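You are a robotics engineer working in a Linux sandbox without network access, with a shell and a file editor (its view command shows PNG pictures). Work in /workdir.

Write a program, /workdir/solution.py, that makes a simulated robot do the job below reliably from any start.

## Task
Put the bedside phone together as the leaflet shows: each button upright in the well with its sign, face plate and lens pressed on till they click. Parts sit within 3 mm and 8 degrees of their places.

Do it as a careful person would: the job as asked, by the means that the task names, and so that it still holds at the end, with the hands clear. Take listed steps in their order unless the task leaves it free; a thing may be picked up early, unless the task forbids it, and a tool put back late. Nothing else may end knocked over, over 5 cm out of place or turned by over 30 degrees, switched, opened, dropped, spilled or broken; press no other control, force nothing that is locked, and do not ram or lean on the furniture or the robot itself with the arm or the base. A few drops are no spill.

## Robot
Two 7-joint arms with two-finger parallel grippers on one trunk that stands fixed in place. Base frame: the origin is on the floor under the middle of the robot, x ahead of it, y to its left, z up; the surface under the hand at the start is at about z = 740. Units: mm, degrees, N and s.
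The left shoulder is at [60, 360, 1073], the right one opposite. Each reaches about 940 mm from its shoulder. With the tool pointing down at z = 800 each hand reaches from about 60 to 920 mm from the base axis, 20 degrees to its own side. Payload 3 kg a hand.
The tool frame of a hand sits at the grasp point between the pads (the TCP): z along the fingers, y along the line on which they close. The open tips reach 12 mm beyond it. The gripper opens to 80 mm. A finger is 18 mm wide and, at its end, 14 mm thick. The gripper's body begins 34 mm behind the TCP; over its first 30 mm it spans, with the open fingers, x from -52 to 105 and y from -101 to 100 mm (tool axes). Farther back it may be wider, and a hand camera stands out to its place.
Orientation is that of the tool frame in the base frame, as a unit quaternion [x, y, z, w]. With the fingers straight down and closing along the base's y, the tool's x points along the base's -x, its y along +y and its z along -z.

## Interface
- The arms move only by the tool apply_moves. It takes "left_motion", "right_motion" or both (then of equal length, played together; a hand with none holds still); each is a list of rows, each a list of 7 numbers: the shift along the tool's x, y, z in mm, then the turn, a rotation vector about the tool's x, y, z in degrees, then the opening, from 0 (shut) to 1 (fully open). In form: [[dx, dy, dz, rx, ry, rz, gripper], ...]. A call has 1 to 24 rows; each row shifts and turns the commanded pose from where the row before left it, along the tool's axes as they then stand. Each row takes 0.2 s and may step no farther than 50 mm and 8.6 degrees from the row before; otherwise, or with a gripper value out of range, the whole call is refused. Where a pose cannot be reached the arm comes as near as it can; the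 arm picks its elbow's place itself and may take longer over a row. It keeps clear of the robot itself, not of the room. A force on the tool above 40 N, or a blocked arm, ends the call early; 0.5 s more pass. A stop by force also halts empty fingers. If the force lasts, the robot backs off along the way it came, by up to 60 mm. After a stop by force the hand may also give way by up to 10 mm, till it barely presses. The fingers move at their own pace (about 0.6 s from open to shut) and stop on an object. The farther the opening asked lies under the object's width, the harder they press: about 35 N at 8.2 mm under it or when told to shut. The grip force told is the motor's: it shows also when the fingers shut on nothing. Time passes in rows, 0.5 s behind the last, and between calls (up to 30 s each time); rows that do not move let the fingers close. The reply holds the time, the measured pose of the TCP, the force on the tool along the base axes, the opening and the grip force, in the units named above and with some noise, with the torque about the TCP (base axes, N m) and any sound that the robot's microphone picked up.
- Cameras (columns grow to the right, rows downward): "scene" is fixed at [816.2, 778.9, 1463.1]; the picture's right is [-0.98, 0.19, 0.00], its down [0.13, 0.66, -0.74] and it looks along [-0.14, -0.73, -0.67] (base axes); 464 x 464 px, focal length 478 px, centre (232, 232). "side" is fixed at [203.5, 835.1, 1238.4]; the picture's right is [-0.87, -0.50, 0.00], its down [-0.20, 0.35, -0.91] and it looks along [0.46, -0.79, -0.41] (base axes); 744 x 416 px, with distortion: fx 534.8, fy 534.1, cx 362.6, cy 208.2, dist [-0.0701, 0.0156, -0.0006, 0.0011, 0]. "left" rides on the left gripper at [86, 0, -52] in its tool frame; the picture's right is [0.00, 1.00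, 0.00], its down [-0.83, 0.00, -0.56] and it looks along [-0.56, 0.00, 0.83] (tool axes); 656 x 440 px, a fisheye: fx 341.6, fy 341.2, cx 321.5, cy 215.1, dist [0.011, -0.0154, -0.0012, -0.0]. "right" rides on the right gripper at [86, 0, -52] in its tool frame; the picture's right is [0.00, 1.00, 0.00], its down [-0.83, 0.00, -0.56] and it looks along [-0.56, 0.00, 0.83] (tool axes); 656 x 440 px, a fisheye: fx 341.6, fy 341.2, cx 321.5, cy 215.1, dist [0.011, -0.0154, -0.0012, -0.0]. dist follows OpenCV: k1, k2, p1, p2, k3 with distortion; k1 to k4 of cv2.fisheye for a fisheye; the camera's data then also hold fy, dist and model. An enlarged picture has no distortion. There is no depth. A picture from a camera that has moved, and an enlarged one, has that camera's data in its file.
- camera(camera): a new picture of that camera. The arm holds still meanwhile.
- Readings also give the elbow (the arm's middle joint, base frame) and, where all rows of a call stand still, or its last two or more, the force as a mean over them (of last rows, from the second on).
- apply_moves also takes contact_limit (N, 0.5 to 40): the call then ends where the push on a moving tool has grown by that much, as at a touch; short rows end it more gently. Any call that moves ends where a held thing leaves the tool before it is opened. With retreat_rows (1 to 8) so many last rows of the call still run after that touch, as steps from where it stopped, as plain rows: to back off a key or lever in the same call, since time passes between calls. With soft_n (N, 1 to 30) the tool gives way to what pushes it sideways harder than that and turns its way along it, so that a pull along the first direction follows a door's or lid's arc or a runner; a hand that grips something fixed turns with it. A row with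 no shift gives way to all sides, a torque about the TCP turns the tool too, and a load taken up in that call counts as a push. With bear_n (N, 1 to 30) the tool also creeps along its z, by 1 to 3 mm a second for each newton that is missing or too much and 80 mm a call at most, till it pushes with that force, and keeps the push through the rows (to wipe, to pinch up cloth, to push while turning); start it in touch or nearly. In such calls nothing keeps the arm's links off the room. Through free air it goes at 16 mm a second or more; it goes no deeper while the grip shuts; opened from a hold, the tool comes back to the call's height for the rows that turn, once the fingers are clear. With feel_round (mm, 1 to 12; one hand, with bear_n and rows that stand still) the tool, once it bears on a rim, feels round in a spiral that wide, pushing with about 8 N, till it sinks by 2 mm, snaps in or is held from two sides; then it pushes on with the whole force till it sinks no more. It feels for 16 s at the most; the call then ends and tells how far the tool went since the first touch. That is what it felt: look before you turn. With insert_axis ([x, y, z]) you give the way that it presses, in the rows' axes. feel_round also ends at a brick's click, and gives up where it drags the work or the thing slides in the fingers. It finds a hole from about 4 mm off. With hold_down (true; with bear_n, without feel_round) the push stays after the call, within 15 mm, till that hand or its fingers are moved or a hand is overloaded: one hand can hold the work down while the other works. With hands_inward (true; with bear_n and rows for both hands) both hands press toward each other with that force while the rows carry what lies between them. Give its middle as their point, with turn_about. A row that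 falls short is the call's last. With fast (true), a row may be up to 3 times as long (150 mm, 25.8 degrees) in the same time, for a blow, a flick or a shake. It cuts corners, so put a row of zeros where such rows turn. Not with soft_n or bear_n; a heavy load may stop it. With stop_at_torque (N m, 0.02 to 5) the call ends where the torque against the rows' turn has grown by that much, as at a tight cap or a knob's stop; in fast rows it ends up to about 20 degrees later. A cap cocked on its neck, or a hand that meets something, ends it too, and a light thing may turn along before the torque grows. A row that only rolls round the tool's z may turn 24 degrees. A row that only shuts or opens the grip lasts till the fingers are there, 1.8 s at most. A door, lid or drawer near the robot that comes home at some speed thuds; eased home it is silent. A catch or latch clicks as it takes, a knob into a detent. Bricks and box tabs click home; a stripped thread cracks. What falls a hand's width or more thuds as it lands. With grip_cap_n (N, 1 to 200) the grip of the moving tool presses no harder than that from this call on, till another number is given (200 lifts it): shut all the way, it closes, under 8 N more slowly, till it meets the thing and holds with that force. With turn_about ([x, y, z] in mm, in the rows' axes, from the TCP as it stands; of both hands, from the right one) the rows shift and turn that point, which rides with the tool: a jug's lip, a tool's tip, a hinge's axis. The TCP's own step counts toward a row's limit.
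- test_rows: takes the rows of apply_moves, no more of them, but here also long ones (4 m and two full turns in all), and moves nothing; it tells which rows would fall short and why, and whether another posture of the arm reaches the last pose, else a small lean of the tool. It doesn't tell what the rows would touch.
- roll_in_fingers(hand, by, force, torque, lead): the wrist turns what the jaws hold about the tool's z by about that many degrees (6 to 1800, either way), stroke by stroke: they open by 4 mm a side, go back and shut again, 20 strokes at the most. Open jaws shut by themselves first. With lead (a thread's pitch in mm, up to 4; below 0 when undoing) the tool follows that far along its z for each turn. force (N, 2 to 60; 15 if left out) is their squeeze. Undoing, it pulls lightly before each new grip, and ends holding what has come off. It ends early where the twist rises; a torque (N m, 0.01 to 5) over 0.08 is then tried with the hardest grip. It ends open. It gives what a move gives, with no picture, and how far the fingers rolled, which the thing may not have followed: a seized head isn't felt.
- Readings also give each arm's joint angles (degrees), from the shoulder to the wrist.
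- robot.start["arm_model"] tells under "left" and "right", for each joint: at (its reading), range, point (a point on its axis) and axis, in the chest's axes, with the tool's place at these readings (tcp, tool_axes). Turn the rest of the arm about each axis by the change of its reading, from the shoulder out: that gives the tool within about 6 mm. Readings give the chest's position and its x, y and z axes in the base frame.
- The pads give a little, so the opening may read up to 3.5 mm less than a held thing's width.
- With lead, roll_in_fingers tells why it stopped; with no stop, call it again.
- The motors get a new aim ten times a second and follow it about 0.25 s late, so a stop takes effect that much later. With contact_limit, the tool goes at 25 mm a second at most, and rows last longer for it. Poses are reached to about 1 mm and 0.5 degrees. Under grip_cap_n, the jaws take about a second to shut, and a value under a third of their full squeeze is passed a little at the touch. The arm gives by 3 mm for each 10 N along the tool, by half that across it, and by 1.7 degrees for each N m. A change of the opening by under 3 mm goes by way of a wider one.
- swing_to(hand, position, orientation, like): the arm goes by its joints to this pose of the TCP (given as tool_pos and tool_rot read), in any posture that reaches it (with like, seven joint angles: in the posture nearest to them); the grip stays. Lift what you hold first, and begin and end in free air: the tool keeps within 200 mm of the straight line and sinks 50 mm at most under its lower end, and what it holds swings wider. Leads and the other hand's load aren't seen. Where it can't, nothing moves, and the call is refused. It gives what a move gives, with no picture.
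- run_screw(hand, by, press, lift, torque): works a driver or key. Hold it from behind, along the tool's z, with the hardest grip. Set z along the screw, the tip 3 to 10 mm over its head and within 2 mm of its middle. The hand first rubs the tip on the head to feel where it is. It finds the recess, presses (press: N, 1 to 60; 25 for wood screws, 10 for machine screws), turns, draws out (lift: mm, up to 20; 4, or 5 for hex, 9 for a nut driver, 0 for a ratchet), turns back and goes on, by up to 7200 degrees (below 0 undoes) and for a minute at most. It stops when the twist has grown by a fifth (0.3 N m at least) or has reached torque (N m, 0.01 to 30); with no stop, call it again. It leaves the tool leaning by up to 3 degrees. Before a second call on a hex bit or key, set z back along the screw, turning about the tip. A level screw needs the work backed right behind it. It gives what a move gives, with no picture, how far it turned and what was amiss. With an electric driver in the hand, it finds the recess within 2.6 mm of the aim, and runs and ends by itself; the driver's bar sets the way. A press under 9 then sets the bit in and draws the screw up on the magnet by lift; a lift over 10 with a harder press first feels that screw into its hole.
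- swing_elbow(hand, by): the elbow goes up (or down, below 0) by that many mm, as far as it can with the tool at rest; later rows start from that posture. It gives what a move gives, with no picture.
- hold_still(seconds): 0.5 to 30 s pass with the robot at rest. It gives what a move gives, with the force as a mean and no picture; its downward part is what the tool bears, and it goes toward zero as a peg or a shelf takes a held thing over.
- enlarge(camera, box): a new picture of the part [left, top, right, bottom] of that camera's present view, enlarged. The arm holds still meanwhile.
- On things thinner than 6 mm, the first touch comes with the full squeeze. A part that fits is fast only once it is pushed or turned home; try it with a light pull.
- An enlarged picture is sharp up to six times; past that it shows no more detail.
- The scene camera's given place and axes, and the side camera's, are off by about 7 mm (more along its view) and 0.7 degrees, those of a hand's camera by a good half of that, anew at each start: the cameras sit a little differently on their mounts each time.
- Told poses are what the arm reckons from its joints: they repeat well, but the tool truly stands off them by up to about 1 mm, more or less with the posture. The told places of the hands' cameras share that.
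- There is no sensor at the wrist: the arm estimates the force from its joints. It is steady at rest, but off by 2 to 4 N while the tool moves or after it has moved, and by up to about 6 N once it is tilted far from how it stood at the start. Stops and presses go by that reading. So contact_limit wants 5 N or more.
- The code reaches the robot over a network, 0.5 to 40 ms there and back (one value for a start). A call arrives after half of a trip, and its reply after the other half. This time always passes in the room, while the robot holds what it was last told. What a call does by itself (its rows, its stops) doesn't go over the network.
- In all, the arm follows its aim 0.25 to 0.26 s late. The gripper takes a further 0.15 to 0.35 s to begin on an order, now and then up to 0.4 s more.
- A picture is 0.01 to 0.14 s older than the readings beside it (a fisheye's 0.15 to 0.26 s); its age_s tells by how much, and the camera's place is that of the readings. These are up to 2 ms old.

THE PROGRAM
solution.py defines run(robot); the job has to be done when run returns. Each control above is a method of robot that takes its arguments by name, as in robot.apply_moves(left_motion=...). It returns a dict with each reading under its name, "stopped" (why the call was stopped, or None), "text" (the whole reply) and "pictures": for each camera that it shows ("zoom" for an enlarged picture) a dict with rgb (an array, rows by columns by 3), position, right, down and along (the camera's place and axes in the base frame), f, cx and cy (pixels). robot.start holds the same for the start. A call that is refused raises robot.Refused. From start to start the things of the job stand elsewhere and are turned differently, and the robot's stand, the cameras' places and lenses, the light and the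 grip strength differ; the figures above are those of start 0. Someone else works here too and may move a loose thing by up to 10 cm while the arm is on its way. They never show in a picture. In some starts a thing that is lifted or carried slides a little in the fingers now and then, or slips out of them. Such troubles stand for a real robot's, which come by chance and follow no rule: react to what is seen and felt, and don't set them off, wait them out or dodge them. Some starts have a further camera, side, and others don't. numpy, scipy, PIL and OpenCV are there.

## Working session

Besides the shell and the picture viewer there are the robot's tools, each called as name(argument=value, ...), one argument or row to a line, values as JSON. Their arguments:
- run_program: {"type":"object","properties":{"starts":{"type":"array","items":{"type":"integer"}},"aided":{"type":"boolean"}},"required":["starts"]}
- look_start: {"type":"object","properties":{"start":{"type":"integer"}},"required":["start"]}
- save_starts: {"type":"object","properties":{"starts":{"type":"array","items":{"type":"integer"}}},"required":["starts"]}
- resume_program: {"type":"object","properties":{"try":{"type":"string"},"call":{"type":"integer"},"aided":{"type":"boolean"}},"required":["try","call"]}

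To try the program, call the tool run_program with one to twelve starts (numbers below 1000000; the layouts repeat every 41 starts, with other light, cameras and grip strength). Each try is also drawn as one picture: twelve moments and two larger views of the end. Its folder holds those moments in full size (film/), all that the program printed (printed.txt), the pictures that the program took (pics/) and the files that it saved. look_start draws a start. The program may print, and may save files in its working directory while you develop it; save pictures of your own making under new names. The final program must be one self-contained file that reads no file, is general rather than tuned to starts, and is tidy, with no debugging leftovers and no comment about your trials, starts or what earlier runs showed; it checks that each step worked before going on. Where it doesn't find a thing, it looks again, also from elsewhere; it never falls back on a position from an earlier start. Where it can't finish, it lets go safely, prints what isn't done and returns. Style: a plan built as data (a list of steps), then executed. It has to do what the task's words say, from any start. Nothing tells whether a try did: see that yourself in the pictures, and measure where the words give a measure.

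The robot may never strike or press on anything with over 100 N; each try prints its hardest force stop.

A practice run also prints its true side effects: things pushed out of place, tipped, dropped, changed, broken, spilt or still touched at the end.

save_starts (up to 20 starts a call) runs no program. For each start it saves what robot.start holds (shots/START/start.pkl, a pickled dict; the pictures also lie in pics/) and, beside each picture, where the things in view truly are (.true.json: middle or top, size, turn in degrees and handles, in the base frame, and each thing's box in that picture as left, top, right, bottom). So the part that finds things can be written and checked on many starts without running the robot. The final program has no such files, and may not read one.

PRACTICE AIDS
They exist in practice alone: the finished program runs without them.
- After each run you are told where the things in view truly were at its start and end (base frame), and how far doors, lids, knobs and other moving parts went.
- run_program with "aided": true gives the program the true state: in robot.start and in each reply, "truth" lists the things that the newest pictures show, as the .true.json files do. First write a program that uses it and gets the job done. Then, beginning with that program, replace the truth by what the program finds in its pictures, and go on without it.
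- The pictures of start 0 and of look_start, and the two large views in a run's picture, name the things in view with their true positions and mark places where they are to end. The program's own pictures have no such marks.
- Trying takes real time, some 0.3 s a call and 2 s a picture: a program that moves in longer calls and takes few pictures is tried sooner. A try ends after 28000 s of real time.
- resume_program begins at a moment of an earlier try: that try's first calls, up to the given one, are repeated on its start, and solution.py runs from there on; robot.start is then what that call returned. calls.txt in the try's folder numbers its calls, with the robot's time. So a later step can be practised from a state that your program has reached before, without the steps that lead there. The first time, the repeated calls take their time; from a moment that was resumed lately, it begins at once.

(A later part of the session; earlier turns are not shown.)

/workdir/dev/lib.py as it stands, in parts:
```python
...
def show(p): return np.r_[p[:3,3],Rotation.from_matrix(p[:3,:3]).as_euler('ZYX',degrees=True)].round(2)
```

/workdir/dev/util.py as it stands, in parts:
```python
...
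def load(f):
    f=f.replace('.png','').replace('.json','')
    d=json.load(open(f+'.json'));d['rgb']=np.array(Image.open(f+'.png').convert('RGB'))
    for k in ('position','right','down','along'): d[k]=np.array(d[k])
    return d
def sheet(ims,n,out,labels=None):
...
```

View /workdir/pics/a.png

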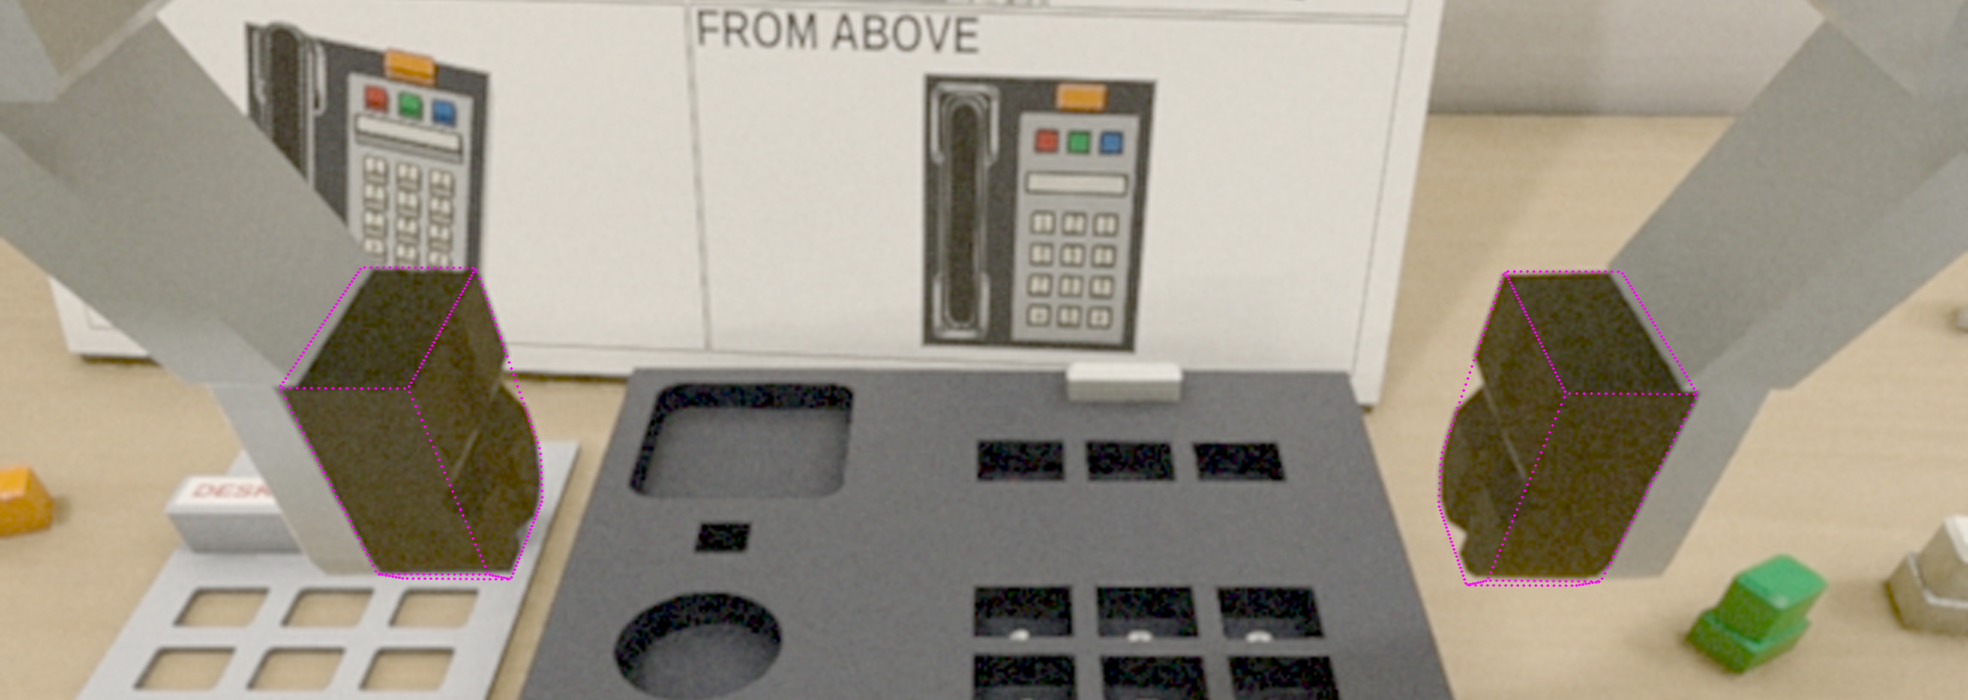

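```bash
cd /workdir && ls . src dev runs shots && wc -l src/*.py dev/*.py && cat src/00_head.py src/10_geometry.py src/20_kit.py
```

```text
.:
dev
pics
runs
shots
solution.py
src
start0

dev:
ba0.py
head.py
lib.py
m2.py
m3.py
measure.py
t_survey.py
util.py

runs:
002_start1
003_start0
004_start0
005_start0
006_start0
007_start10
007_start14
007_start15
007_start2
008_start1
008_start12
008_start19
008_start5
008_start9

shots:
0
1
10
11
12
13
14
15
16
17
18
19
2
3
4
5
6
7
8
9

src:
00_head.py
10_geometry.py
20_kit.py
30_views.py
35_finding.py
40_arm.py
   16 src/00_head.py
  145 src/10_geometry.py
   25 src/20_kit.py
  130 src/30_views.py
   89 src/35_finding.py
  148 src/40_arm.py
   42 dev/ba0.py
   46 dev/head.py
   13 dev/lib.py
   19 dev/m2.py
   15 dev/m3.py
   42 dev/measure.py
   35 dev/t_survey.py
   54 dev/util.py
  819 total
"""Puts the bedside phone together as its leaflet shows."""

import functools
import itertools
from dataclasses import dataclass, field

import cv2
import numpy as np
from numpy.linalg import inv, norm
from scipy import ndimage
from scipy.optimize import least_squares
from scipy.spatial.transform import Rotation

UP = np.array([0.0, 0.0, 1.0])


# ---------------------------------------------------------------- geometry

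def frame(position=(0, 0, 0), yaw=0.0, pitch=0.0, roll=0.0):
    """A 4 x 4 pose from a position and turns (degrees) about z, the new y and the new x."""
    pose = np.eye(4)
    pose[:3, :3] = Rotation.from_euler("ZYX", [yaw, pitch, roll], degrees=True).as_matrix()
    pose[:3, 3] = position
    return pose


def nudge(step):
    """A pose from a shift (mm) and a rotation vector (degrees)."""
    pose = np.eye(4)
    pose[:3, :3] = cv2.Rodrigues(np.radians(np.asarray(step[3:6], float)))[0]
    pose[:3, 3] = step[:3]
    return pose


def step_of(pose):
    """The shift and rotation vector of a pose."""
    return np.r_[pose[:3, 3], Rotation.from_matrix(pose[:3, :3]).as_rotvec(degrees=True)]


def shifted(pose, x=0.0, y=0.0, z=0.0):
    """The pose moved along the axes of the robot's base."""
    moved = pose.copy()
    moved[:3, 3] += (x, y, z)
    return moved


def at_height(pose, z):
    return shifted(pose, z=z - pose[2, 3])


def carry(pose, points):
    return np.asarray(points, float) @ pose[:3, :3].T + pose[:3, 3]


def heading(pose):
    return np.degrees(np.arctan2(pose[1, 0], pose[0, 0]))


def lean(pose):
    return np.degrees(np.arccos(np.clip(pose[2, 2], -1, 1)))


def wrap(angle, period=360.0):
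    return (angle + period / 2) % period - period / 2


def unit(vectors):
    return vectors / (norm(vectors, axis=-1, keepdims=True) + 1e-12)


def ring(length, width, radius, z, x=0.0, y=0.0, inset=0.0):
    """The corners of a level rectangle with rounded corners, anticlockwise."""
    pieces = 0 if radius == 0 else 2 if radius < 3 else 8
    corners = []
    for quarter, (sx, sy) in enumerate(((1, 1), (-1, 1), (-1, -1), (1, -1))):
        for angle in np.radians(90 * quarter + np.linspace(0, 90, pieces + 1)):
            corners.append((x + sx * (length / 2 - radius) + (radius - inset) * np.cos(angle),
                            y + sy * (width / 2 - radius) + (radius - inset) * np.sin(angle), z))
    corners = np.array(corners)
    return corners[norm(corners - np.roll(corners, 1, 0), axis=1) > 1e-6]


class Solid:
    """A convex body: rings of equally many corners, stacked from the bottom up."""

    def __init__(self, *rings):
        self.rings = np.array(rings)
        along = np.roll(self.rings, -1, 1) - self.rings
        self.sides = unit(np.cross(along[:-1], np.diff(self.rings, axis=0)))
        self.normals = np.vstack([self.sides.reshape(-1, 3), -UP, UP])
        anchors = np.vstack([self.rings[:-1].reshape(-1, 3), self.rings[0, 0], self.rings[-1, 0]])
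        self.offsets = (self.normals * anchors).sum(1)

    def edges(self):
        """Each edge as its two ends and the normals of its two faces."""
        levels, count = self.rings.shape[:2]
        faces = np.concatenate([[[-UP] * count], self.sides, [[UP] * count]])
        for level, k in itertools.product(range(levels), range(count)):
            corner = self.rings[level, k]
            yield corner, self.rings[level, (k + 1) % count], faces[level, k], faces[level + 1, k]
            if level + 1 < levels:
                yield corner, self.rings[level + 1, k], self.sides[level, k - 1], self.sides[level, k]

    def distance(self, points):
        return (points @ self.normals.T - self.offsets).max(-1)

    def hides(self, points, eye, margin):
        """Which points the body, grown by the margin, hides from the eye."""
        room = self.offsets + margin - points @ self.normals.T
        rate = (eye - points) @ self.normals.T
        crossing = room / np.where(np.abs(rate) < 1e-9, 1e-9, rate)
        enters = np.where(rate <= -1e-9, crossing, 0).max(1).clip(0)
        leaves = np.where(rate > -1e-9, crossing, 1).min(1).clip(None, 1)
        return enters < leaves


def block(length, width, radius, bottom, top, bevel=0.0, x=0.0, y=0.0):
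    """An upright prism with rounded corners and a bevelled top."""
    rings = [ring(length, width, radius, bottom, x, y), ring(length, width, radius, top - bevel, x, y)]
    if bevel:
        rings.append(ring(length, width, radius, top, x, y, bevel))
    return Solid(*rings)


class Shape:
    """Solids and the rims of openings, with points spread along all their edges."""

    def __init__(self, solids, rims=(), spacing=1.0):
        self.solids, self.spacing = solids, spacing
        self.corners = np.vstack([solid.rings.reshape(-1, 3) for solid in solids])
        self.middle = (self.corners.min(0) + self.corners.max(0)) / 2
        self.size = np.ptp(self.corners, axis=0)
        edges = [edge for solid in solids for edge in solid.edges()]
        edges += [(a, b, UP, -UP) for rim in rims for a, b in zip(rim, np.roll(rim, -1, 0))]
        rows = []
        for a, b, one, other in edges:
            count = max(1, round(norm(b - a) / spacing))
            rows += [(a + (b - a) * (k + 0.5) / count, unit(b - a), one, other) for k in range(count)]
        self.points, self.tangents, self.one_face, self.other_face = np.transpose(rows, (1, 0, 2))
        self.sharp = (self.one_face * self.other_face).sum(1) < np.where(np.abs(self.tangents[:, 2]) < 0.1, 0.8, 0.3)

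    def distance(self, pose, points):
        local = carry(inv(pose), points)
        return np.min([solid.distance(local) for solid in self.solids], axis=0)

    def hides(self, pose, points, eye, margin):
        back = inv(pose)
        points, eye = carry(back, points), carry(back, eye)
        return np.any([solid.hides(points, eye, margin) for solid in self.solids], axis=0)

    def outline(self, pose, view, screens=()):
        """Points and directions, in the shape's own frame, of the edges that a view shows."""
        sight = carry(inv(pose), view.eye) - self.points
        one, other = (sight * self.one_face).sum(1) > 0, (sight * self.other_face).sum(1) > 0
        index = np.flatnonzero((one != other) | (one & self.sharp))
        index = index[view.shows(carry(pose, self.points[index]))]
        for shape, place, margin in [(self, pose, -0.03), *screens]:
            index = index[~shape.hides(place, carry(pose, self.points[index]), view.eye, margin)]
        return self.points[index], self.tangents[index]


# ---------------------------------------------------------------- the kit
# Every part has its origin in the middle of its underside, x toward the top of the phone and z up.

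DECK = 30.0
WELL_FLOOR = 20.0
KEY_ROWS = {58: ("red", "green", "blue"), -2: "123", -26: "456", -50: "789", -74: "*0#"}
WELLS = {sign: (x, y) for x, signs in KEY_ROWS.items() for sign, y in zip(signs, (-8, -36, -64))}
PLATE_PLACE = (-9, -36)
CRADLE_Y = 64

BASE = Shape([block(206, 200, 0, 0, DECK), block(7.4, 30, 1.1, DECK, DECK + 6.3, 0.7, 90.4, -36)],
             [ring(19, 23, 1, DECK, *well) for well in WELLS.values()]
             + [ring(54.4, 54.4, 7.2, DECK, 68, CRADLE_Y), ring(50.4, 46.4, 7.2, DECK, -68, CRADLE_Y),
                ring(13, 13, 1, DECK, 25, CRADLE_Y), ring(37.4, 37.4, 18.7, DECK, -14, CRADLE_Y)], 2.0)
BUTTON = Shape([block(18, 22, 1.2, 1.2, 9.5), block(15, 19, 2, 9.5, 22.1, 1.4)])
PLATE = Shape([block(170, 100, 0, 0, 3), block(12, 88, 1.5, 3, 17.5, 0.8, 37)],
              [ring(16.9, 20.9, 2, 3, x - PLATE_PLACE[0], y - PLATE_PLACE[1]) for x, y in WELLS.values()], 2.0)
LENS = Shape([block(14.8, 37.8, 0, 0, 11.8)])
SOUNDER = Shape([block(36, 36, 18, 1.2, 20, 1)])
PLUNGER = Shape([block(12, 12, 1.4, 1.2, 25, 1.2)])
HANDSET = Shape([block(51, 51, 11, 1.5, 23.5, x=68), block(47, 43, 11, 1.5, 23.5, x=-68),
                 block(180, 38, 14, 23.5, 40, 5)], spacing=2.0)
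LEAFLET = Shape([Solid(ring(140, 520, 0, 0, 175), ring(2, 520, 0, 275, 250))], spacing=30.0)
```

```bash
cd /workdir && cat src/30_views.py src/35_finding.py
```

```text
# ---------------------------------------------------------------- pictures

class View:
    """A hand camera's picture, with the pose of the camera corrected for its mount."""

    def __init__(self, picture, mount=np.zeros(7)):
        self.rgb = np.asarray(picture["rgb"], np.float32)
        self.told_focal = np.array([picture["f"], picture.get("fy", picture["f"])], float)
        self.centre = np.array([picture["cx"], picture["cy"]], float)
        self.fisheye = picture["dist"] if picture.get("model") == "fisheye" else None
        axes = np.column_stack([picture["right"], picture["down"], picture["along"]])
        self.told = frame(picture["position"])
        self.told[:3, :3] = Rotation.from_matrix(axes).as_matrix()
        self.tones = cv2.GaussianBlur(16 * np.sqrt(self.rgb + 8), (0, 0), 1.0)
        self.set_mount(mount)

    def set_mount(self, mount):
        """mount: the camera's shift and turn off its told pose, and the error of its focal length in per cent."""
        self.pose = self.told @ nudge(mount)
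        self.focal = self.told_focal * (1 + mount[6] / 100)
        self.eye = self.pose[:3, 3]

    def project(self, points):
        local = (np.asarray(points, float) - self.eye) @ self.pose[:3, :3]
        if self.fisheye is None:
            return local[..., :2] / np.maximum(local[..., 2:], 1e-3) * self.focal + self.centre
        radius = norm(local[..., :2], axis=-1, keepdims=True) + 1e-9
        angle = np.minimum(np.arctan2(radius, local[..., 2:]), 1.5)
        bent = angle * np.polyval([*self.fisheye[::-1], 1], angle ** 2)
        return local[..., :2] / radius * bent * self.focal + self.centre

    def shows(self, points, border=4):
        pixels = self.project(points)
        return ((pixels > border) & (pixels < np.array(self.rgb.shape[1::-1]) - 1 - border)).all(-1)

    def slide(self, point, z):
        """The point moved along its line of sight to a height."""
        return self.eye + (point - self.eye) * (z - self.eye[2]) / (point[2] - self.eye[2])

    def colours(self, points):
        return sample(self.rgb, self.project(points))


def sample(image, pixels):
    """The image at a table of pixel positions."""
    pixels = np.asarray(pixels, np.float32)
    table = pixels.reshape(len(pixels), -1, 2)
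    values = cv2.remap(image, table, None, cv2.INTER_LINEAR, borderMode=cv2.BORDER_REPLICATE)
    return values.reshape(pixels.shape[:-1] + image.shape[2:])


def grid(length, width, pitch, z=0.0):
    """Points of a level rectangle, laid out as seen from above with x upward."""
    xs, ys = (pitch * ((round(side / pitch) - 1) / 2 - np.arange(round(side / pitch))) for side in (length, width))
    return np.stack(np.broadcast_arrays(xs[:, None], ys[None, :], z), -1)


class EdgeScan:
    """How strongly a picture changes across each expected edge, within a reach (mm) to both sides."""

    def __init__(self, view, shape, pose, reach, screens=()):
        self.view = view
        self.points, tangents = shape.outline(pose, view, screens)
        self.count = len(self.points)
        if not self.count:
            return
        world = carry(pose, self.points)
        self.pixels = view.project(world)
        along = view.project(world + tangents @ pose[:3, :3].T) - self.pixels
        self.across = unit(along[:, ::-1] * (1, -1))
        self.scale = np.median(view.focal[0] / norm(world - view.eye, axis=1))
        pitch = max(0.75, reach * self.scale / 30)
        steps = int(np.ceil(reach * self.scale / pitch)) + 3
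        offsets = np.arange(-steps, steps + 1) * pitch
        lines = self.pixels[:, None] + offsets[None, :, None] * self.across[:, None]
        tones = np.mean([sample(view.tones, lines + side * shape.spacing * along[:, None])
                         for side in np.linspace(-0.45, 0.45, 7)], axis=0)
        slope = norm(ndimage.gaussian_filter1d(tones, 1.0, axis=1, order=1), axis=2)
        grain = max(np.percentile(slope, 30), 0.1)
        before, here, after = slope[:, :-2], slope[:, 1:-1], slope[:, 2:]
        crest = (here >= before) & (here > after)
        fine = np.where(crest, (before - after) / (2 * (before - 2 * here + after) - 1e-9), 0)
        self.offsets = (offsets[1:-1] + fine * pitch) / self.scale
        self.strength = crest * here ** 2 / (here ** 2 + min(4 * grain, 4.0) ** 2)
        self.strength *= (here / (ndimage.maximum_filter1d(here, 9, axis=1) + 1e-9)) ** 2

    def shift(self, pose):
        """How far (mm) a pose puts each point across its edge."""
        return ((self.view.project(carry(pose, self.points)) - self.pixels) * self.across).sum(1) / self.scale

    def match(self, pose, blur):
        """For each point: the offset of the picture's edge near it, and the trust in that."""
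        blur = max(blur, 0.7 / self.scale)
        weights = self.strength * np.exp(-0.5 * ((self.offsets - self.shift(pose)[:, None]) / blur) ** 2)
        favour = weights ** 2 + 1e-12
        return (favour * self.offsets).sum(1) / favour.sum(1), weights.max(1)


FLAT = (50, 50, 0, 0, 0, 50)


def fit(views, shape, pose, freedom=FLAT, reach=2.0, screens=(), expected=None):
    """Moves a shape onto its edges in the views. Returns the pose and the share of edges that were met.

    freedom: how far it may plausibly be from the expected pose, along (mm) and about (degrees) its own axes.
    """
    freedom = np.array(freedom, float)
    free = np.flatnonzero(freedom)
    pivot, back = frame(shape.middle), frame(-shape.middle)
    home = inv((pose if expected is None else expected) @ pivot)
    probes = [pivot @ nudge(0.01 * np.eye(6)[axis]) @ back for axis in free]
    for span, blurs in ((2 * reach, np.geomspace(reach / 2, 0.25, 9)), (1.0, (0.25, 0.2, 0.15, 0.12))):
        scans = [scan for scan in (EdgeScan(view, shape, pose, span, screens) for view in views) if scan.count]
        if sum(scan.count for scan in scans) < 10:
            return pose, 0.0
        for blur in blurs:
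            normal = np.diag(freedom[free] ** -2)
            pull = -normal @ step_of(home @ pose @ pivot)[free]
            for scan in scans:
                now = scan.shift(pose)
                target, trust = scan.match(pose, blur)
                slopes = np.column_stack([(scan.shift(pose @ probe) - now) / 0.01 for probe in probes])
                weighted = slopes.T * trust / (2 * blur) ** 2
                normal, pull = normal + weighted @ slopes, pull + weighted @ (target - now)
            step = np.zeros(6)
            step[free] = np.linalg.solve(normal, pull)
            pose = pose @ pivot @ nudge(step) @ back
    return pose, np.concatenate([scan.match(pose, 0.25)[1] for scan in scans]).mean()


# ---------------------------------------------------------------- finding things

def edge_maps(view, scale, pitch):
    """For eight directions: how clearly an edge runs across it near each pixel of a reduced picture."""
    zoom = min(1.0, 2.0 / (scale * pitch))
    tones = cv2.resize(view.tones, None, fx=zoom, fy=zoom, interpolation=cv2.INTER_AREA)
    du, dv = (cv2.Sobel(tones, cv2.CV_32F, *order, scale=1 / 8) for order in ((1, 0), (0, 1)))
    slopes = np.array([norm(du * np.cos(a) + dv * np.sin(a), axis=2) for a in np.arange(8) * np.pi / 8])
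    slopes = np.clip(slopes - 1.5 * np.roll(slopes, 4, axis=0), 0, None)
    return ndimage.maximum_filter(slopes / (slopes + 2.5), (1, 2, 2)), zoom


def search(view, shape, poses, radius, pitch=1.0, keep=3, screens=()):
    """Tries the poses at level shifts within a radius, and fits the best. Returns (pose, share), best first."""
    scale = view.focal[0] / norm(carry(poses[0], shape.middle) - view.eye)
    maps, zoom = edge_maps(view, scale, pitch)
    shifts = grid(2 * radius + pitch, 2 * radius + pitch, pitch).reshape(-1, 3)
    trials = []
    for pose in poses:
        points, tangents = shape.outline(pose, view, screens)
        if len(points) < 20:
            continue
        skip = 1 + len(points) // 250
        world, tangents = carry(pose, points[::skip]), tangents[::skip] @ pose[:3, :3].T
        along = view.project(world + tangents) - view.project(world)
        bins = np.round(np.arctan2(along[:, 0], -along[:, 1]) * 8 / np.pi).astype(int) % 8
        pixels = (view.project(world + shifts[:, None]) * zoom).astype(int).clip(0, np.array(maps.shape[:0:-1]) - 1)
        scores = maps[bins, pixels[..., 1], pixels[..., 0]].mean(1)
        trials.append((scores.max(), shifted(pose, *shifts[scores.argmax()])))
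    trials.sort(key=lambda trial: -trial[0])
    fits = [fit([view], shape, pose, reach=1.5 * pitch, screens=screens) for _, pose in trials[:keep]]
    return sorted(fits, key=lambda found: -found[1])


def blobs(mask, points, least, most):
    """The points of each patch of a mask whose area (mm2) lies between two bounds."""
    labels, count = ndimage.label(mask)
    areas = np.bincount(labels.ravel(), minlength=count + 1) * norm(points[0, 0] - points[0, 1]) ** 2
    return [points[labels == label] for label in range(1, count + 1) if least <= areas[label] <= most]


def box_of(points):
    """The pose (x along the longer side), length and width of the rectangle round level points."""
    middle, (length, width), angle = cv2.minAreaRect(points[:, :2].astype(np.float32))
    return frame((*middle, points[0, 2]), angle + 90 * (width > length)), max(length, width), min(length, width)


def spot_base(view, table):
    """Rough poses of dark squares of the base's size, the likeliest first."""
    points = grid(900, 1300, 4, table + DECK) + (750, 0, 0)
    red = np.log(view.colours(points)[..., 0] + 5)
    seen = view.shows(points)
    found = []
    for darker in (0.5, 0.8):
        dark = ndimage.binary_closing(seen & (red < np.percentile(red[seen], 70) - darker), iterations=2)
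        for patch in blobs(ndimage.binary_opening(dark, np.ones((25, 25))), points, 25000, 70000):
            pose, length, width = box_of(patch)
            found.append((abs(length - 220) + abs(width - 210), frame((*pose[:2, 3], table), wrap(heading(pose), 90))))
    return [pose for _, pose in sorted(found, key=lambda item: item[0])]


LOOSE = (10, 10, 10, 2, 2, 5)


def find_base(view, rough, radius, turns=(-4, -2, 0, 2, 4)):
    found = search(view, BASE, [rough @ frame(yaw=turn) for turn in turns], radius, 2.5, keep=1)
    if not found:
        return rough, 0.0
    return fit([view], BASE, fit([view], BASE, found[0][0], LOOSE, 4.0)[0], LOOSE, 1.5)


def calibrate(sightings):
    """The camera's mount and the base's pose that agree best with (view, base pose) pairs."""
    scans = [EdgeScan(view, BASE, pose, 1.0) for view, pose in sightings]
    matches = [scan.match(pose, 0.25) for scan, (_, pose) in zip(scans, sightings)]
    level = frame(sightings[0][1][:3, 3], heading(sightings[0][1]))
    spread = np.array([5, 5, 5, 0.5, 0.5, 0.5, 1, 30, 30, 30, 0.1, 0.1, 5])

    def errors(unknown):
        misses = []
        for scan, (target, trust) in zip(scans, matches):
            scan.view.set_mount(unknown[:7])
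            misses.append((scan.shift(level @ nudge(unknown[7:])) - target) * trust)
        return np.concatenate(misses + [unknown / spread])

    best = least_squares(errors, np.zeros(13), method="lm").x
    return best[:7], level @ frame(best[7:10], best[12])
```

```bash
cd /workdir && cat src/40_arm.py dev/t_survey.py dev/lib.py dev/util.py dev/m3.py
```

```text
# ---------------------------------------------------------------- the arms
# A hand's pose is its tool frame turned over: z points up the fingers, x away from the camera.

TURN_OVER = np.diag([-1.0, 1.0, -1.0, 1.0])
UPPER_ARM, FOREARM, FOREARM_BEND = 326.6, 392.8, 12.1
EASY_SPAN = 705.0
WRIST_OFFSET, HAND_LENGTH = 88.0, 207.0
ROLL_MIDDLE, ROLL_RANGE = 45.0, 164.0
FULL_OPENING = 80.0
TIP = 12.0
MAX_ROWS = 24
HAND_BODY = Shape([Solid(ring(46, 202, 0, 34), ring(62, 206, 0, 125)), block(26, 70, 0, 58, 102, x=41),
                   Solid(ring(8, 30, 0, 44, -96), ring(40, 30, 0, 60, -92), ring(40, 30, 0, 85, -92)),
                   block(110, 110, 0, 110, 300)], spacing=8.0)


@functools.lru_cache(maxsize=None)
def fingers(opening):
    solids = []
    for side in (-1, 1):
        y = side * (opening / 2 + 7)
        solids.append(Solid(ring(11, 14, 0, -TIP, 0, y), ring(18, 14, 0, 3 - TIP, 0, y), ring(18, 14, 0, 7, 0, y)))
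        solids.append(Solid(ring(18, 9, 0, 7, 0, y + 5 * side), ring(22, 14, 0, 34, 0, y + 16 * side)))
    return Shape(solids, spacing=3.0)


class Arm:
    """One arm with its gripper and hand camera."""

    def __init__(self, robot, name):
        self.robot, self.name, self.reply = robot, name, robot.start
        self.side = 1 if name == "left" else -1
        self.shoulder = np.add(robot.start["chest position"], robot.start["arm_model"][name]["point"][0])
        self.aim, self.grip = self.pose, FULL_OPENING
        self.mount = np.zeros(7)
        self.finder = View(robot.start["pictures"][name])
        self.camera = inv(self.pose) @ self.finder.told
        self.base = None

    @property
    def pose(self):
        tool = frame(self.reply[self.name + "_tool_pos"])
        tool[:3, :3] = Rotation.from_quat(self.reply[self.name + "_tool_rot"]).as_matrix()
        return tool @ TURN_OVER

    @property
    def opening(self):
        return self.reply[self.name + "_opening"]

    @property
    def force(self):
        return np.array(self.reply[self.name + "_wrist_force"])

    def stretch(self, pose):
        """The shoulder as seen from the wrist: in the hand's axes, how far across them, and how far in all."""
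        back = (self.shoulder - pose[:3, 3]) @ pose[:3, :3] - HAND_LENGTH * UP
        out = norm(back[:2]) - WRIST_OFFSET
        return back, out, np.hypot(out, back[2])

    def strain(self, pose):
        """0 for a comfortable pose, more near the arm's limits, infinite beyond them."""
        back, out, span = self.stretch(pose)
        if not 250 < span < UPPER_ARM + FOREARM:
            return np.inf
        corner = np.arccos((FOREARM ** 2 + span ** 2 - UPPER_ARM ** 2) / (2 * FOREARM * span))
        bend = np.degrees(np.arctan2(out, back[2]) - corner) - FOREARM_BEND
        roll = wrap(np.degrees(np.arctan2(-back[1], -back[0])) - self.side * ROLL_MIDDLE)
        sway = np.degrees(np.arcsin(abs(unit(np.cross(pose[:3, 3] - self.shoulder, pose[:3, 2]))[2])))
        room = np.array([(UPPER_ARM + FOREARM - 2 - span) / 30, (bend - 5) / 20,
                         (ROLL_RANGE - 10 - sway / 2 - abs(roll)) / 15, (50 - sway) / 40])
        return np.inf if room.min() < 0 else (np.clip(1 - room, 0, 1) ** 2).sum()

    def angles(self, pose):
        """Yaw, pitch and roll of a pose, the yaw unwound to where the wrist can turn."""
        angles = Rotation.from_matrix(pose[:3, :3]).as_euler("ZYX", degrees=True)
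        away = pose[:3, 3] - self.shoulder
        middle = np.degrees(np.arctan2(away[1], away[0])) - self.side * ROLL_MIDDLE
        return np.r_[middle + wrap(angles[0] - middle), angles[1:]]

    def way(self, start, end, stride, turn=8.0):
        """Poses from start to end, a stride (mm) and a turn (degrees) apart, drawn in where the arm is too short."""
        first, last = (np.r_[pose[:3, 3], self.angles(pose)] for pose in (start, end))
        count = int(np.ceil(max(1, norm((last - first)[:3]) / stride, norm((last - first)[3:]) / turn)))
        poses = [frame(stop[:3], *stop[3:]) for stop in np.linspace(first, last, count + 1)[1:]]
        longest = max(EASY_SPAN, self.stretch(start)[2], self.stretch(end)[2]) + 0.5
        for pose in poses:
            while (excess := self.stretch(pose)[2] - longest) > 0.01:
                pose[:3, 3] += excess * unit((self.shoulder - pose[:3, 3]) * (1, 1, 0))
        if max(norm((b - a)[:3, 3]) for a, b in zip([start] + poses, poses)) > 1.1 * stride:
            return self.way(start, end, stride, turn * 0.7)
        return poses

    def move(self, *legs, rest=2, **options):
        """Goes through legs, each a pose and a stride per row. Returns why it stopped early, or None."""
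        poses = [self.aim]
        for pose, stride in legs:
            poses += self.way(poses[-1], pose, stride)
        poses += [poses[-1]] * rest
        for first in range(0, len(poses) - 1, MAX_ROWS):
            piece = poses[first:first + MAX_ROWS + 1]
            rows = [[*step_of(TURN_OVER @ inv(a) @ b @ TURN_OVER).round(4).tolist(), self.grip / FULL_OPENING]
                    for a, b in zip(piece, piece[1:])]
            self.reply = self.robot.apply_moves(**{self.name + "_motion": rows}, **options)
            self.aim = piece[-1]
            if self.reply["stopped"]:
                break
        miss = step_of(inv(self.aim) @ self.pose)
        lost = self.reply["stopped"] or norm(miss[:3]) > 4
        self.aim = self.aim @ nudge(miss if lost else miss / 2)
        return self.reply["stopped"]

        self.grip = min(opening, FULL_OPENING)
        self.move(rest=3)

    def picture(self):
        return View(self.robot.camera(camera=self.name)["pictures"][self.name], self.mount)

    def close_up(self, points):
        """An enlarged picture that takes in the points as far as the camera sees them."""
        self.finder.told = self.pose @ self.camera
        self.finder.set_mount(self.mount)
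        size = np.array(self.finder.rgb.shape[1::-1])
        pixels = np.clip(self.finder.project(points), 0, size)
        half = np.maximum(np.ptp(pixels, axis=0) / 2, 40)
        middle = np.clip((pixels.min(0) + pixels.max(0)) / 2, half, size - half)
        box = np.r_[middle - half, middle + half].round().astype(int).tolist()
        return View(self.robot.enlarge(camera=self.name, box=box)["pictures"]["zoom"], self.mount)

    def viewpoint(self, target, distance, slant=10.0, yaw=0.0):
        """A pose that looks at the target at a slant from upright, or from as near to there as the arm reaches."""
        forward = carry(frame(yaw=yaw), (1, 0, 0))
        eye = target + distance * (np.cos(np.radians(slant)) * UP - np.sin(np.radians(slant)) * forward)
        outward = unit((target - self.shoulder) * (1, 1, 0))
        for shift in sorted(range(-400, 200, 20), key=abs):
            sight = target - eye - shift * outward
            pitch = np.clip(25 - np.degrees(np.arctan2(sight @ forward, -sight[2])), -25, 35)
            pose = frame(eye + shift * outward, yaw, pitch) @ frame(-self.camera[:3, 3])
            if self.strain(pose) < 0.5:
                return pose
        return None


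def around(point, radius):
    """Points that span a ball."""
    return point + radius * np.vstack([np.eye(3), -np.eye(3), unit(ring(2, 2, 0, 0))])


import pickle,time
def run(robot):
    arms=[Arm(robot,n) for n in('left','right')]
    log=[]
    def keep(tag,a,v): log.append((tag,a.name,a.pose,dict(rgb=v.rgb.astype(np.uint8),f=v.told_focal[0],fy=v.told_focal[1],cx=v.centre[0],cy=v.centre[1],position=v.told[:3,3],right=v.told[:3,0],down=v.told[:3,1],along=v.told[:3,2],dist=v.fisheye,model=None if v.fisheye is None else 'fisheye')));return v
    park=lambda a:a.move((frame((400,a.side*470,1060)),45),rest=0)
    park(arms[1]);a=arms[0]
    a.move((frame((520,80,1110),0,5),45))
    c=spot_base(keep('first',a,a.picture()),740);
    for r in c:
        rough,q=find_base(keep('check',a,a.close_up(carry(r,ring(280,280,0,DECK)))),r,35);print('cand',round(q,2))
        if q>.55: break
    for a in arms:
        S=[]
        for d,sl,yaw in[(300,20,0),(210,45,-20),(260,25,-100),(260,0,-175)]:
            p=a.viewpoint(carry(rough,(0,0,DECK)),d,sl,yaw*a.side)
            if p is None: print('none');continue
            a.move((p,45))
            v=keep('cal',a,a.close_up(carry(rough,ring(240,240,0,DECK))))
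            b,q=find_base(v,rough,25 if not S else 12);print(round(q,2),round(norm(step_of(inv(p)@a.pose))),end='; ')
            S.append((v,b));a.mount,a.base=calibrate(S);rough=a.base
            S=[(v,fit([v],BASE,a.base,LOOSE,1.5)[0]) for v,_ in S]
        print('CAL',a.mount.round(2),a.base[:3,3].round(2),round(heading(a.base),2))
        a.move((frame(carry(a.base,(-130,0,150))),45))
        keep('fingers',a,a.close_up(carry(a.pose,fingers(80).corners[fingers(80).corners[:,2]<8]*1.1)))
        t=frame(carry(a.base,(-90,22 if a.side>0 else -88,DECK+TIP+5)))
        if a.strain(t)<1:
            a.grip=0;a.move((shifted(t,z=20),30),(t,10))
            a.move((shifted(t,z=-11),.3),contact_limit=6);print('TOUCH',a.pose[2,3],a.force,a.reply['stopped']);log.append(('touch',a.name,a.pose,a.force))
            a.move((shifted(t,z=100),30));a.grip=80
        for x,y in ([(-130,0),(90,330),(-130,330)] if a.side>0 else [(-130,0),(90,-320),(-130,-320)]):
            t=carry(a.base,(x,y,0));p=a.viewpoint(t,420,10,0);a.move((p,45))
            keep('tile',a,a.close_up(t+ring(380,400,60,0)))
        park(a)
    pickle.dump((log,{a.name:(a.mount,a.base) for a in arms}),open('log.pkl','wb'))
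import sys,glob,pickle,json,os
sys.path.insert(0,'/workdir/dev')
from util import sheet,load,C0
for f in sorted(glob.glob('/workdir/src/*.py')): exec(compile(open(f).read(),f,'exec'))
np.set_printoptions(suppress=True,linewidth=170,precision=2)
def draw(view,items,screens=(),gam=.55,flip=True,up=1):
    im=(255*(view.rgb/255.)**gam).astype(np.uint8)
    if up>1: im=cv2.resize(im,None,fx=up,fy=up,interpolation=cv2.INTER_CUBIC)
    for k,(shape,pose) in enumerate(items):
        p,_=shape.outline(pose,view,screens)
        for u,v in (view.project(carry(pose,p))+.5)*up-.5: cv2.circle(im,(int(u*16),int(v*16)),12,[(255,0,255),(0,255,0),(255,255,0)][k%3],-1,cv2.LINE_AA,4)
    return im[::-1,::-1] if flip else im
def show(p): return np.r_[p[:3,3],Rotation.from_matrix(p[:3,:3]).as_euler('ZYX',degrees=True)].round(2)
import numpy as np, cv2, json, pickle
from PIL import Image
def project(pic,P):
    P=np.asarray(P,float)-np.asarray(pic['position'])
    x=P@np.asarray(pic['right']);y=P@np.asarray(pic['down']);z=P@np.asarray(pic['along'])
    fy=pic.get('fy',pic['f'])
    if pic.get('model')=='fisheye':
        r=np.hypot(x,y)+1e-9;t=np.arctan2(r,z);k=pic['dist'];t2=t*t
        s=t*(1+t2*(k[0]+t2*(k[1]+t2*(k[2]+t2*k[3]))))/r
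        s=np.where(t<1.3,s,1e3)
        a,b=x*s,y*s
    else:
        z=np.maximum(z,1e-3);a,b=x/z,y/z
        if 'dist' in pic:
            k=pic['dist'];r2=a*a+b*b;s=1+r2*(k[0]+r2*(k[1]+r2*k[4]))
            a,b=a*s+2*k[2]*a*b+k[3]*(r2+2*a*a),b*s+k[2]*(r2+2*b*b)+2*k[3]*a*b
    return np.stack([pic['f']*a+pic['cx'],fy*b+pic['cy']],-1)
def ortho(pic,x0,x1,y0,y1,z,res):
    xs=np.arange(x1,x0,-res);ys=np.arange(y1,y0,-res)
    X,Y=np.meshgrid(xs,ys,indexing='ij')
    uv=project(pic,np.stack([X,Y,np.full_like(X,z,dtype=float)],-1)).astype(np.float32)
    return cv2.remap(pic['rgb'],uv[...,0],uv[...,1],cv2.INTER_CUBIC)
def load(f):
    f=f.replace('.png','').replace('.json','')
    d=json.load(open(f+'.json'));d['rgb']=np.array(Image.open(f+'.png').convert('RGB'))
    for k in ('position','right','down','along'): d[k]=np.array(d[k])
    return d
def sheet(ims,n,out,labels=None):
    h=max(i.shape[0] for i in ims);w=max(i.shape[1] for i in ims)
    W=np.zeros((h*((len(ims)+n-1)//n),w*n,3),np.uint8)
    for i,im in enumerate(ims):
        if im.ndim==2: im=np.dstack([im]*3)
        im=np.ascontiguousarray(np.clip(im,0,255).astype(np.uint8))
        if labels: cv2.putText(im,str(labels[i]),(3,14),0,0.5,(255,255,0),1)
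        W[h*(i//n):h*(i//n)+im.shape[0],w*(i%n):w*(i%n)+im.shape[1]]=im
    Image.fromarray(W).save(out)
from scipy.spatial.transform import Rotation as Rot
np.set_printoptions(suppress=True,linewidth=160)
def cor(p,c):
    R=np.array([p['right'],p['down'],p['along']]).T
    q=dict(p);q['position']=p['position']+R@c[:3];R=R@Rot.from_rotvec(c[3:6],degrees=True).as_matrix()
    q['right'],q['down'],q['along']=R.T
    return q
def plane(p,o,ax,ay,half,n=640,grid=5,gam=.5):
    t=(np.arange(n)-n/2)*2*half/n
    P=np.asarray(o)+t[None,:,None]*np.asarray(ax)+t[:,None,None]*np.asarray(ay)
    uv=project(p,P).astype(np.float32)
    im=(255*(cv2.remap(p['rgb'],uv[...,0],uv[...,1],cv2.INTER_CUBIC)/255.)**gam).astype(np.uint8)
    ov=im.copy()
    for k in range(-int(half//grid),int(half//grid)+1):
        c=int(round(n/2+k*grid*n/2/half));col=(255,0,0) if k==0 else (0,255,255)
        cv2.line(ov,(c,0),(c,n),col,1);cv2.line(ov,(0,c),(n,c),col,1)
    return cv2.addWeighted(im,.7,ov,.3,0)
C0=np.array([1.499,-0.383,6.939,-0.2526,-0.069,0.2238])
from lib import *
def tips(op,hw=8.75,top=5.8,ch=-9.4,bot=-12.2,bw=5.6,th=9.0):
    return Shape([Solid(*(ring(2*w,th,0,z,0,s*(op+th)/2) for w,z in((bw,bot),(hw,ch),(hw,top)))) for s in(-1,1)],spacing=.5)
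ims=[];R=[]
for s in (1,5,9,12,19):
    log,cal=pickle.load(open(f'runs/008_start{s}/log.pkl','rb'))
    for t,h,P,p in log:
        if t!='fingers': continue
        v=View(p,cal[h][0]);sh=tips(80)
        f,q=fit([v],sh,P,(5,5,5,1,0,1),2.0)
        d=step_of(inv(P)@f);tz=[x for x in log if x[0]=='touch' and x[1]==h][0][2][2,3]
        print(s,h,d,round(q,2),'calz',cal[h][1][2,3].round(1),'corrected',(cal[h][1][2,3]-d[2]).round(1),'touch',round(tz-42.2,1),v.rgb.shape);R.append(d)
        if len(ims)<2:
            im=draw(v,[(sh,f)],up=3,gam=.45,flip=False);c=int(v.project(P[:3,3])[1]*3);ims.append(im[c-300:c+400][::-1,::-1])
print(np.mean(R,0));sheet(ims[:1],1,'pics/a.png')
```

```bash
cd /workdir && cat > /tmp/a.py <<'E'
from lib import *
ims=[]
for s in (1,9):
    log,cal=pickle.load(open(f'runs/008_start{s}/log.pkl','rb'))
    for t,h,P,p in log:
        if t=='tile': ims.append(p['rgb'][::-1,::-1]);print(s,h,p['rgb'].shape,p['f'],show(P))
sheet(ims[:6],3,'pics/a.png')
E
PYTHONPATH=dev python /tmp/a.py; cat runs/008_start1/printed.txt | head -40
```

```text
cand 0.81
0.83 0; 0.75 1; 0.72 1; 0.79 0; CAL [-1.29 -2.16  2.74 -0.15  0.27 -0.4  -0.17] [624.76  69.3  738.7 ] 0.28
TOUCH 781.7 [0.  1.3 1.6] stopped in row 21 (left hand): the force on the tool changed by as much as was asked; the commanded pose now lies on the row's line, as far along as the tool got
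0.88 2; 0.81 1; 0.75 1; 0.83 1; CAL [ 4.71  4.36  3.22  0.11 -0.1   0.24 -0.08] [624.69  70.74 740.81] -0.22
TOUCH 782.2 [ 1.1 -0.6  1.8] stopped in row 24 (right hand): the force on the tool changed by as much as was asked; the commanded pose now lies on the row's line, as far along as the tool gotTraceback (most recent call last):
  File "/tmp/a.py", line 1, in <module>
    from lib import *
  File "/workdir/dev/lib.py", line 3, in <module>
    from util import sheet,load,C0
  File "/workdir/dev/util.py", line 1, in <module>
    import numpy as np, cv2, json, pickle
ModuleNotFoundError: No module named 'cv2'
```

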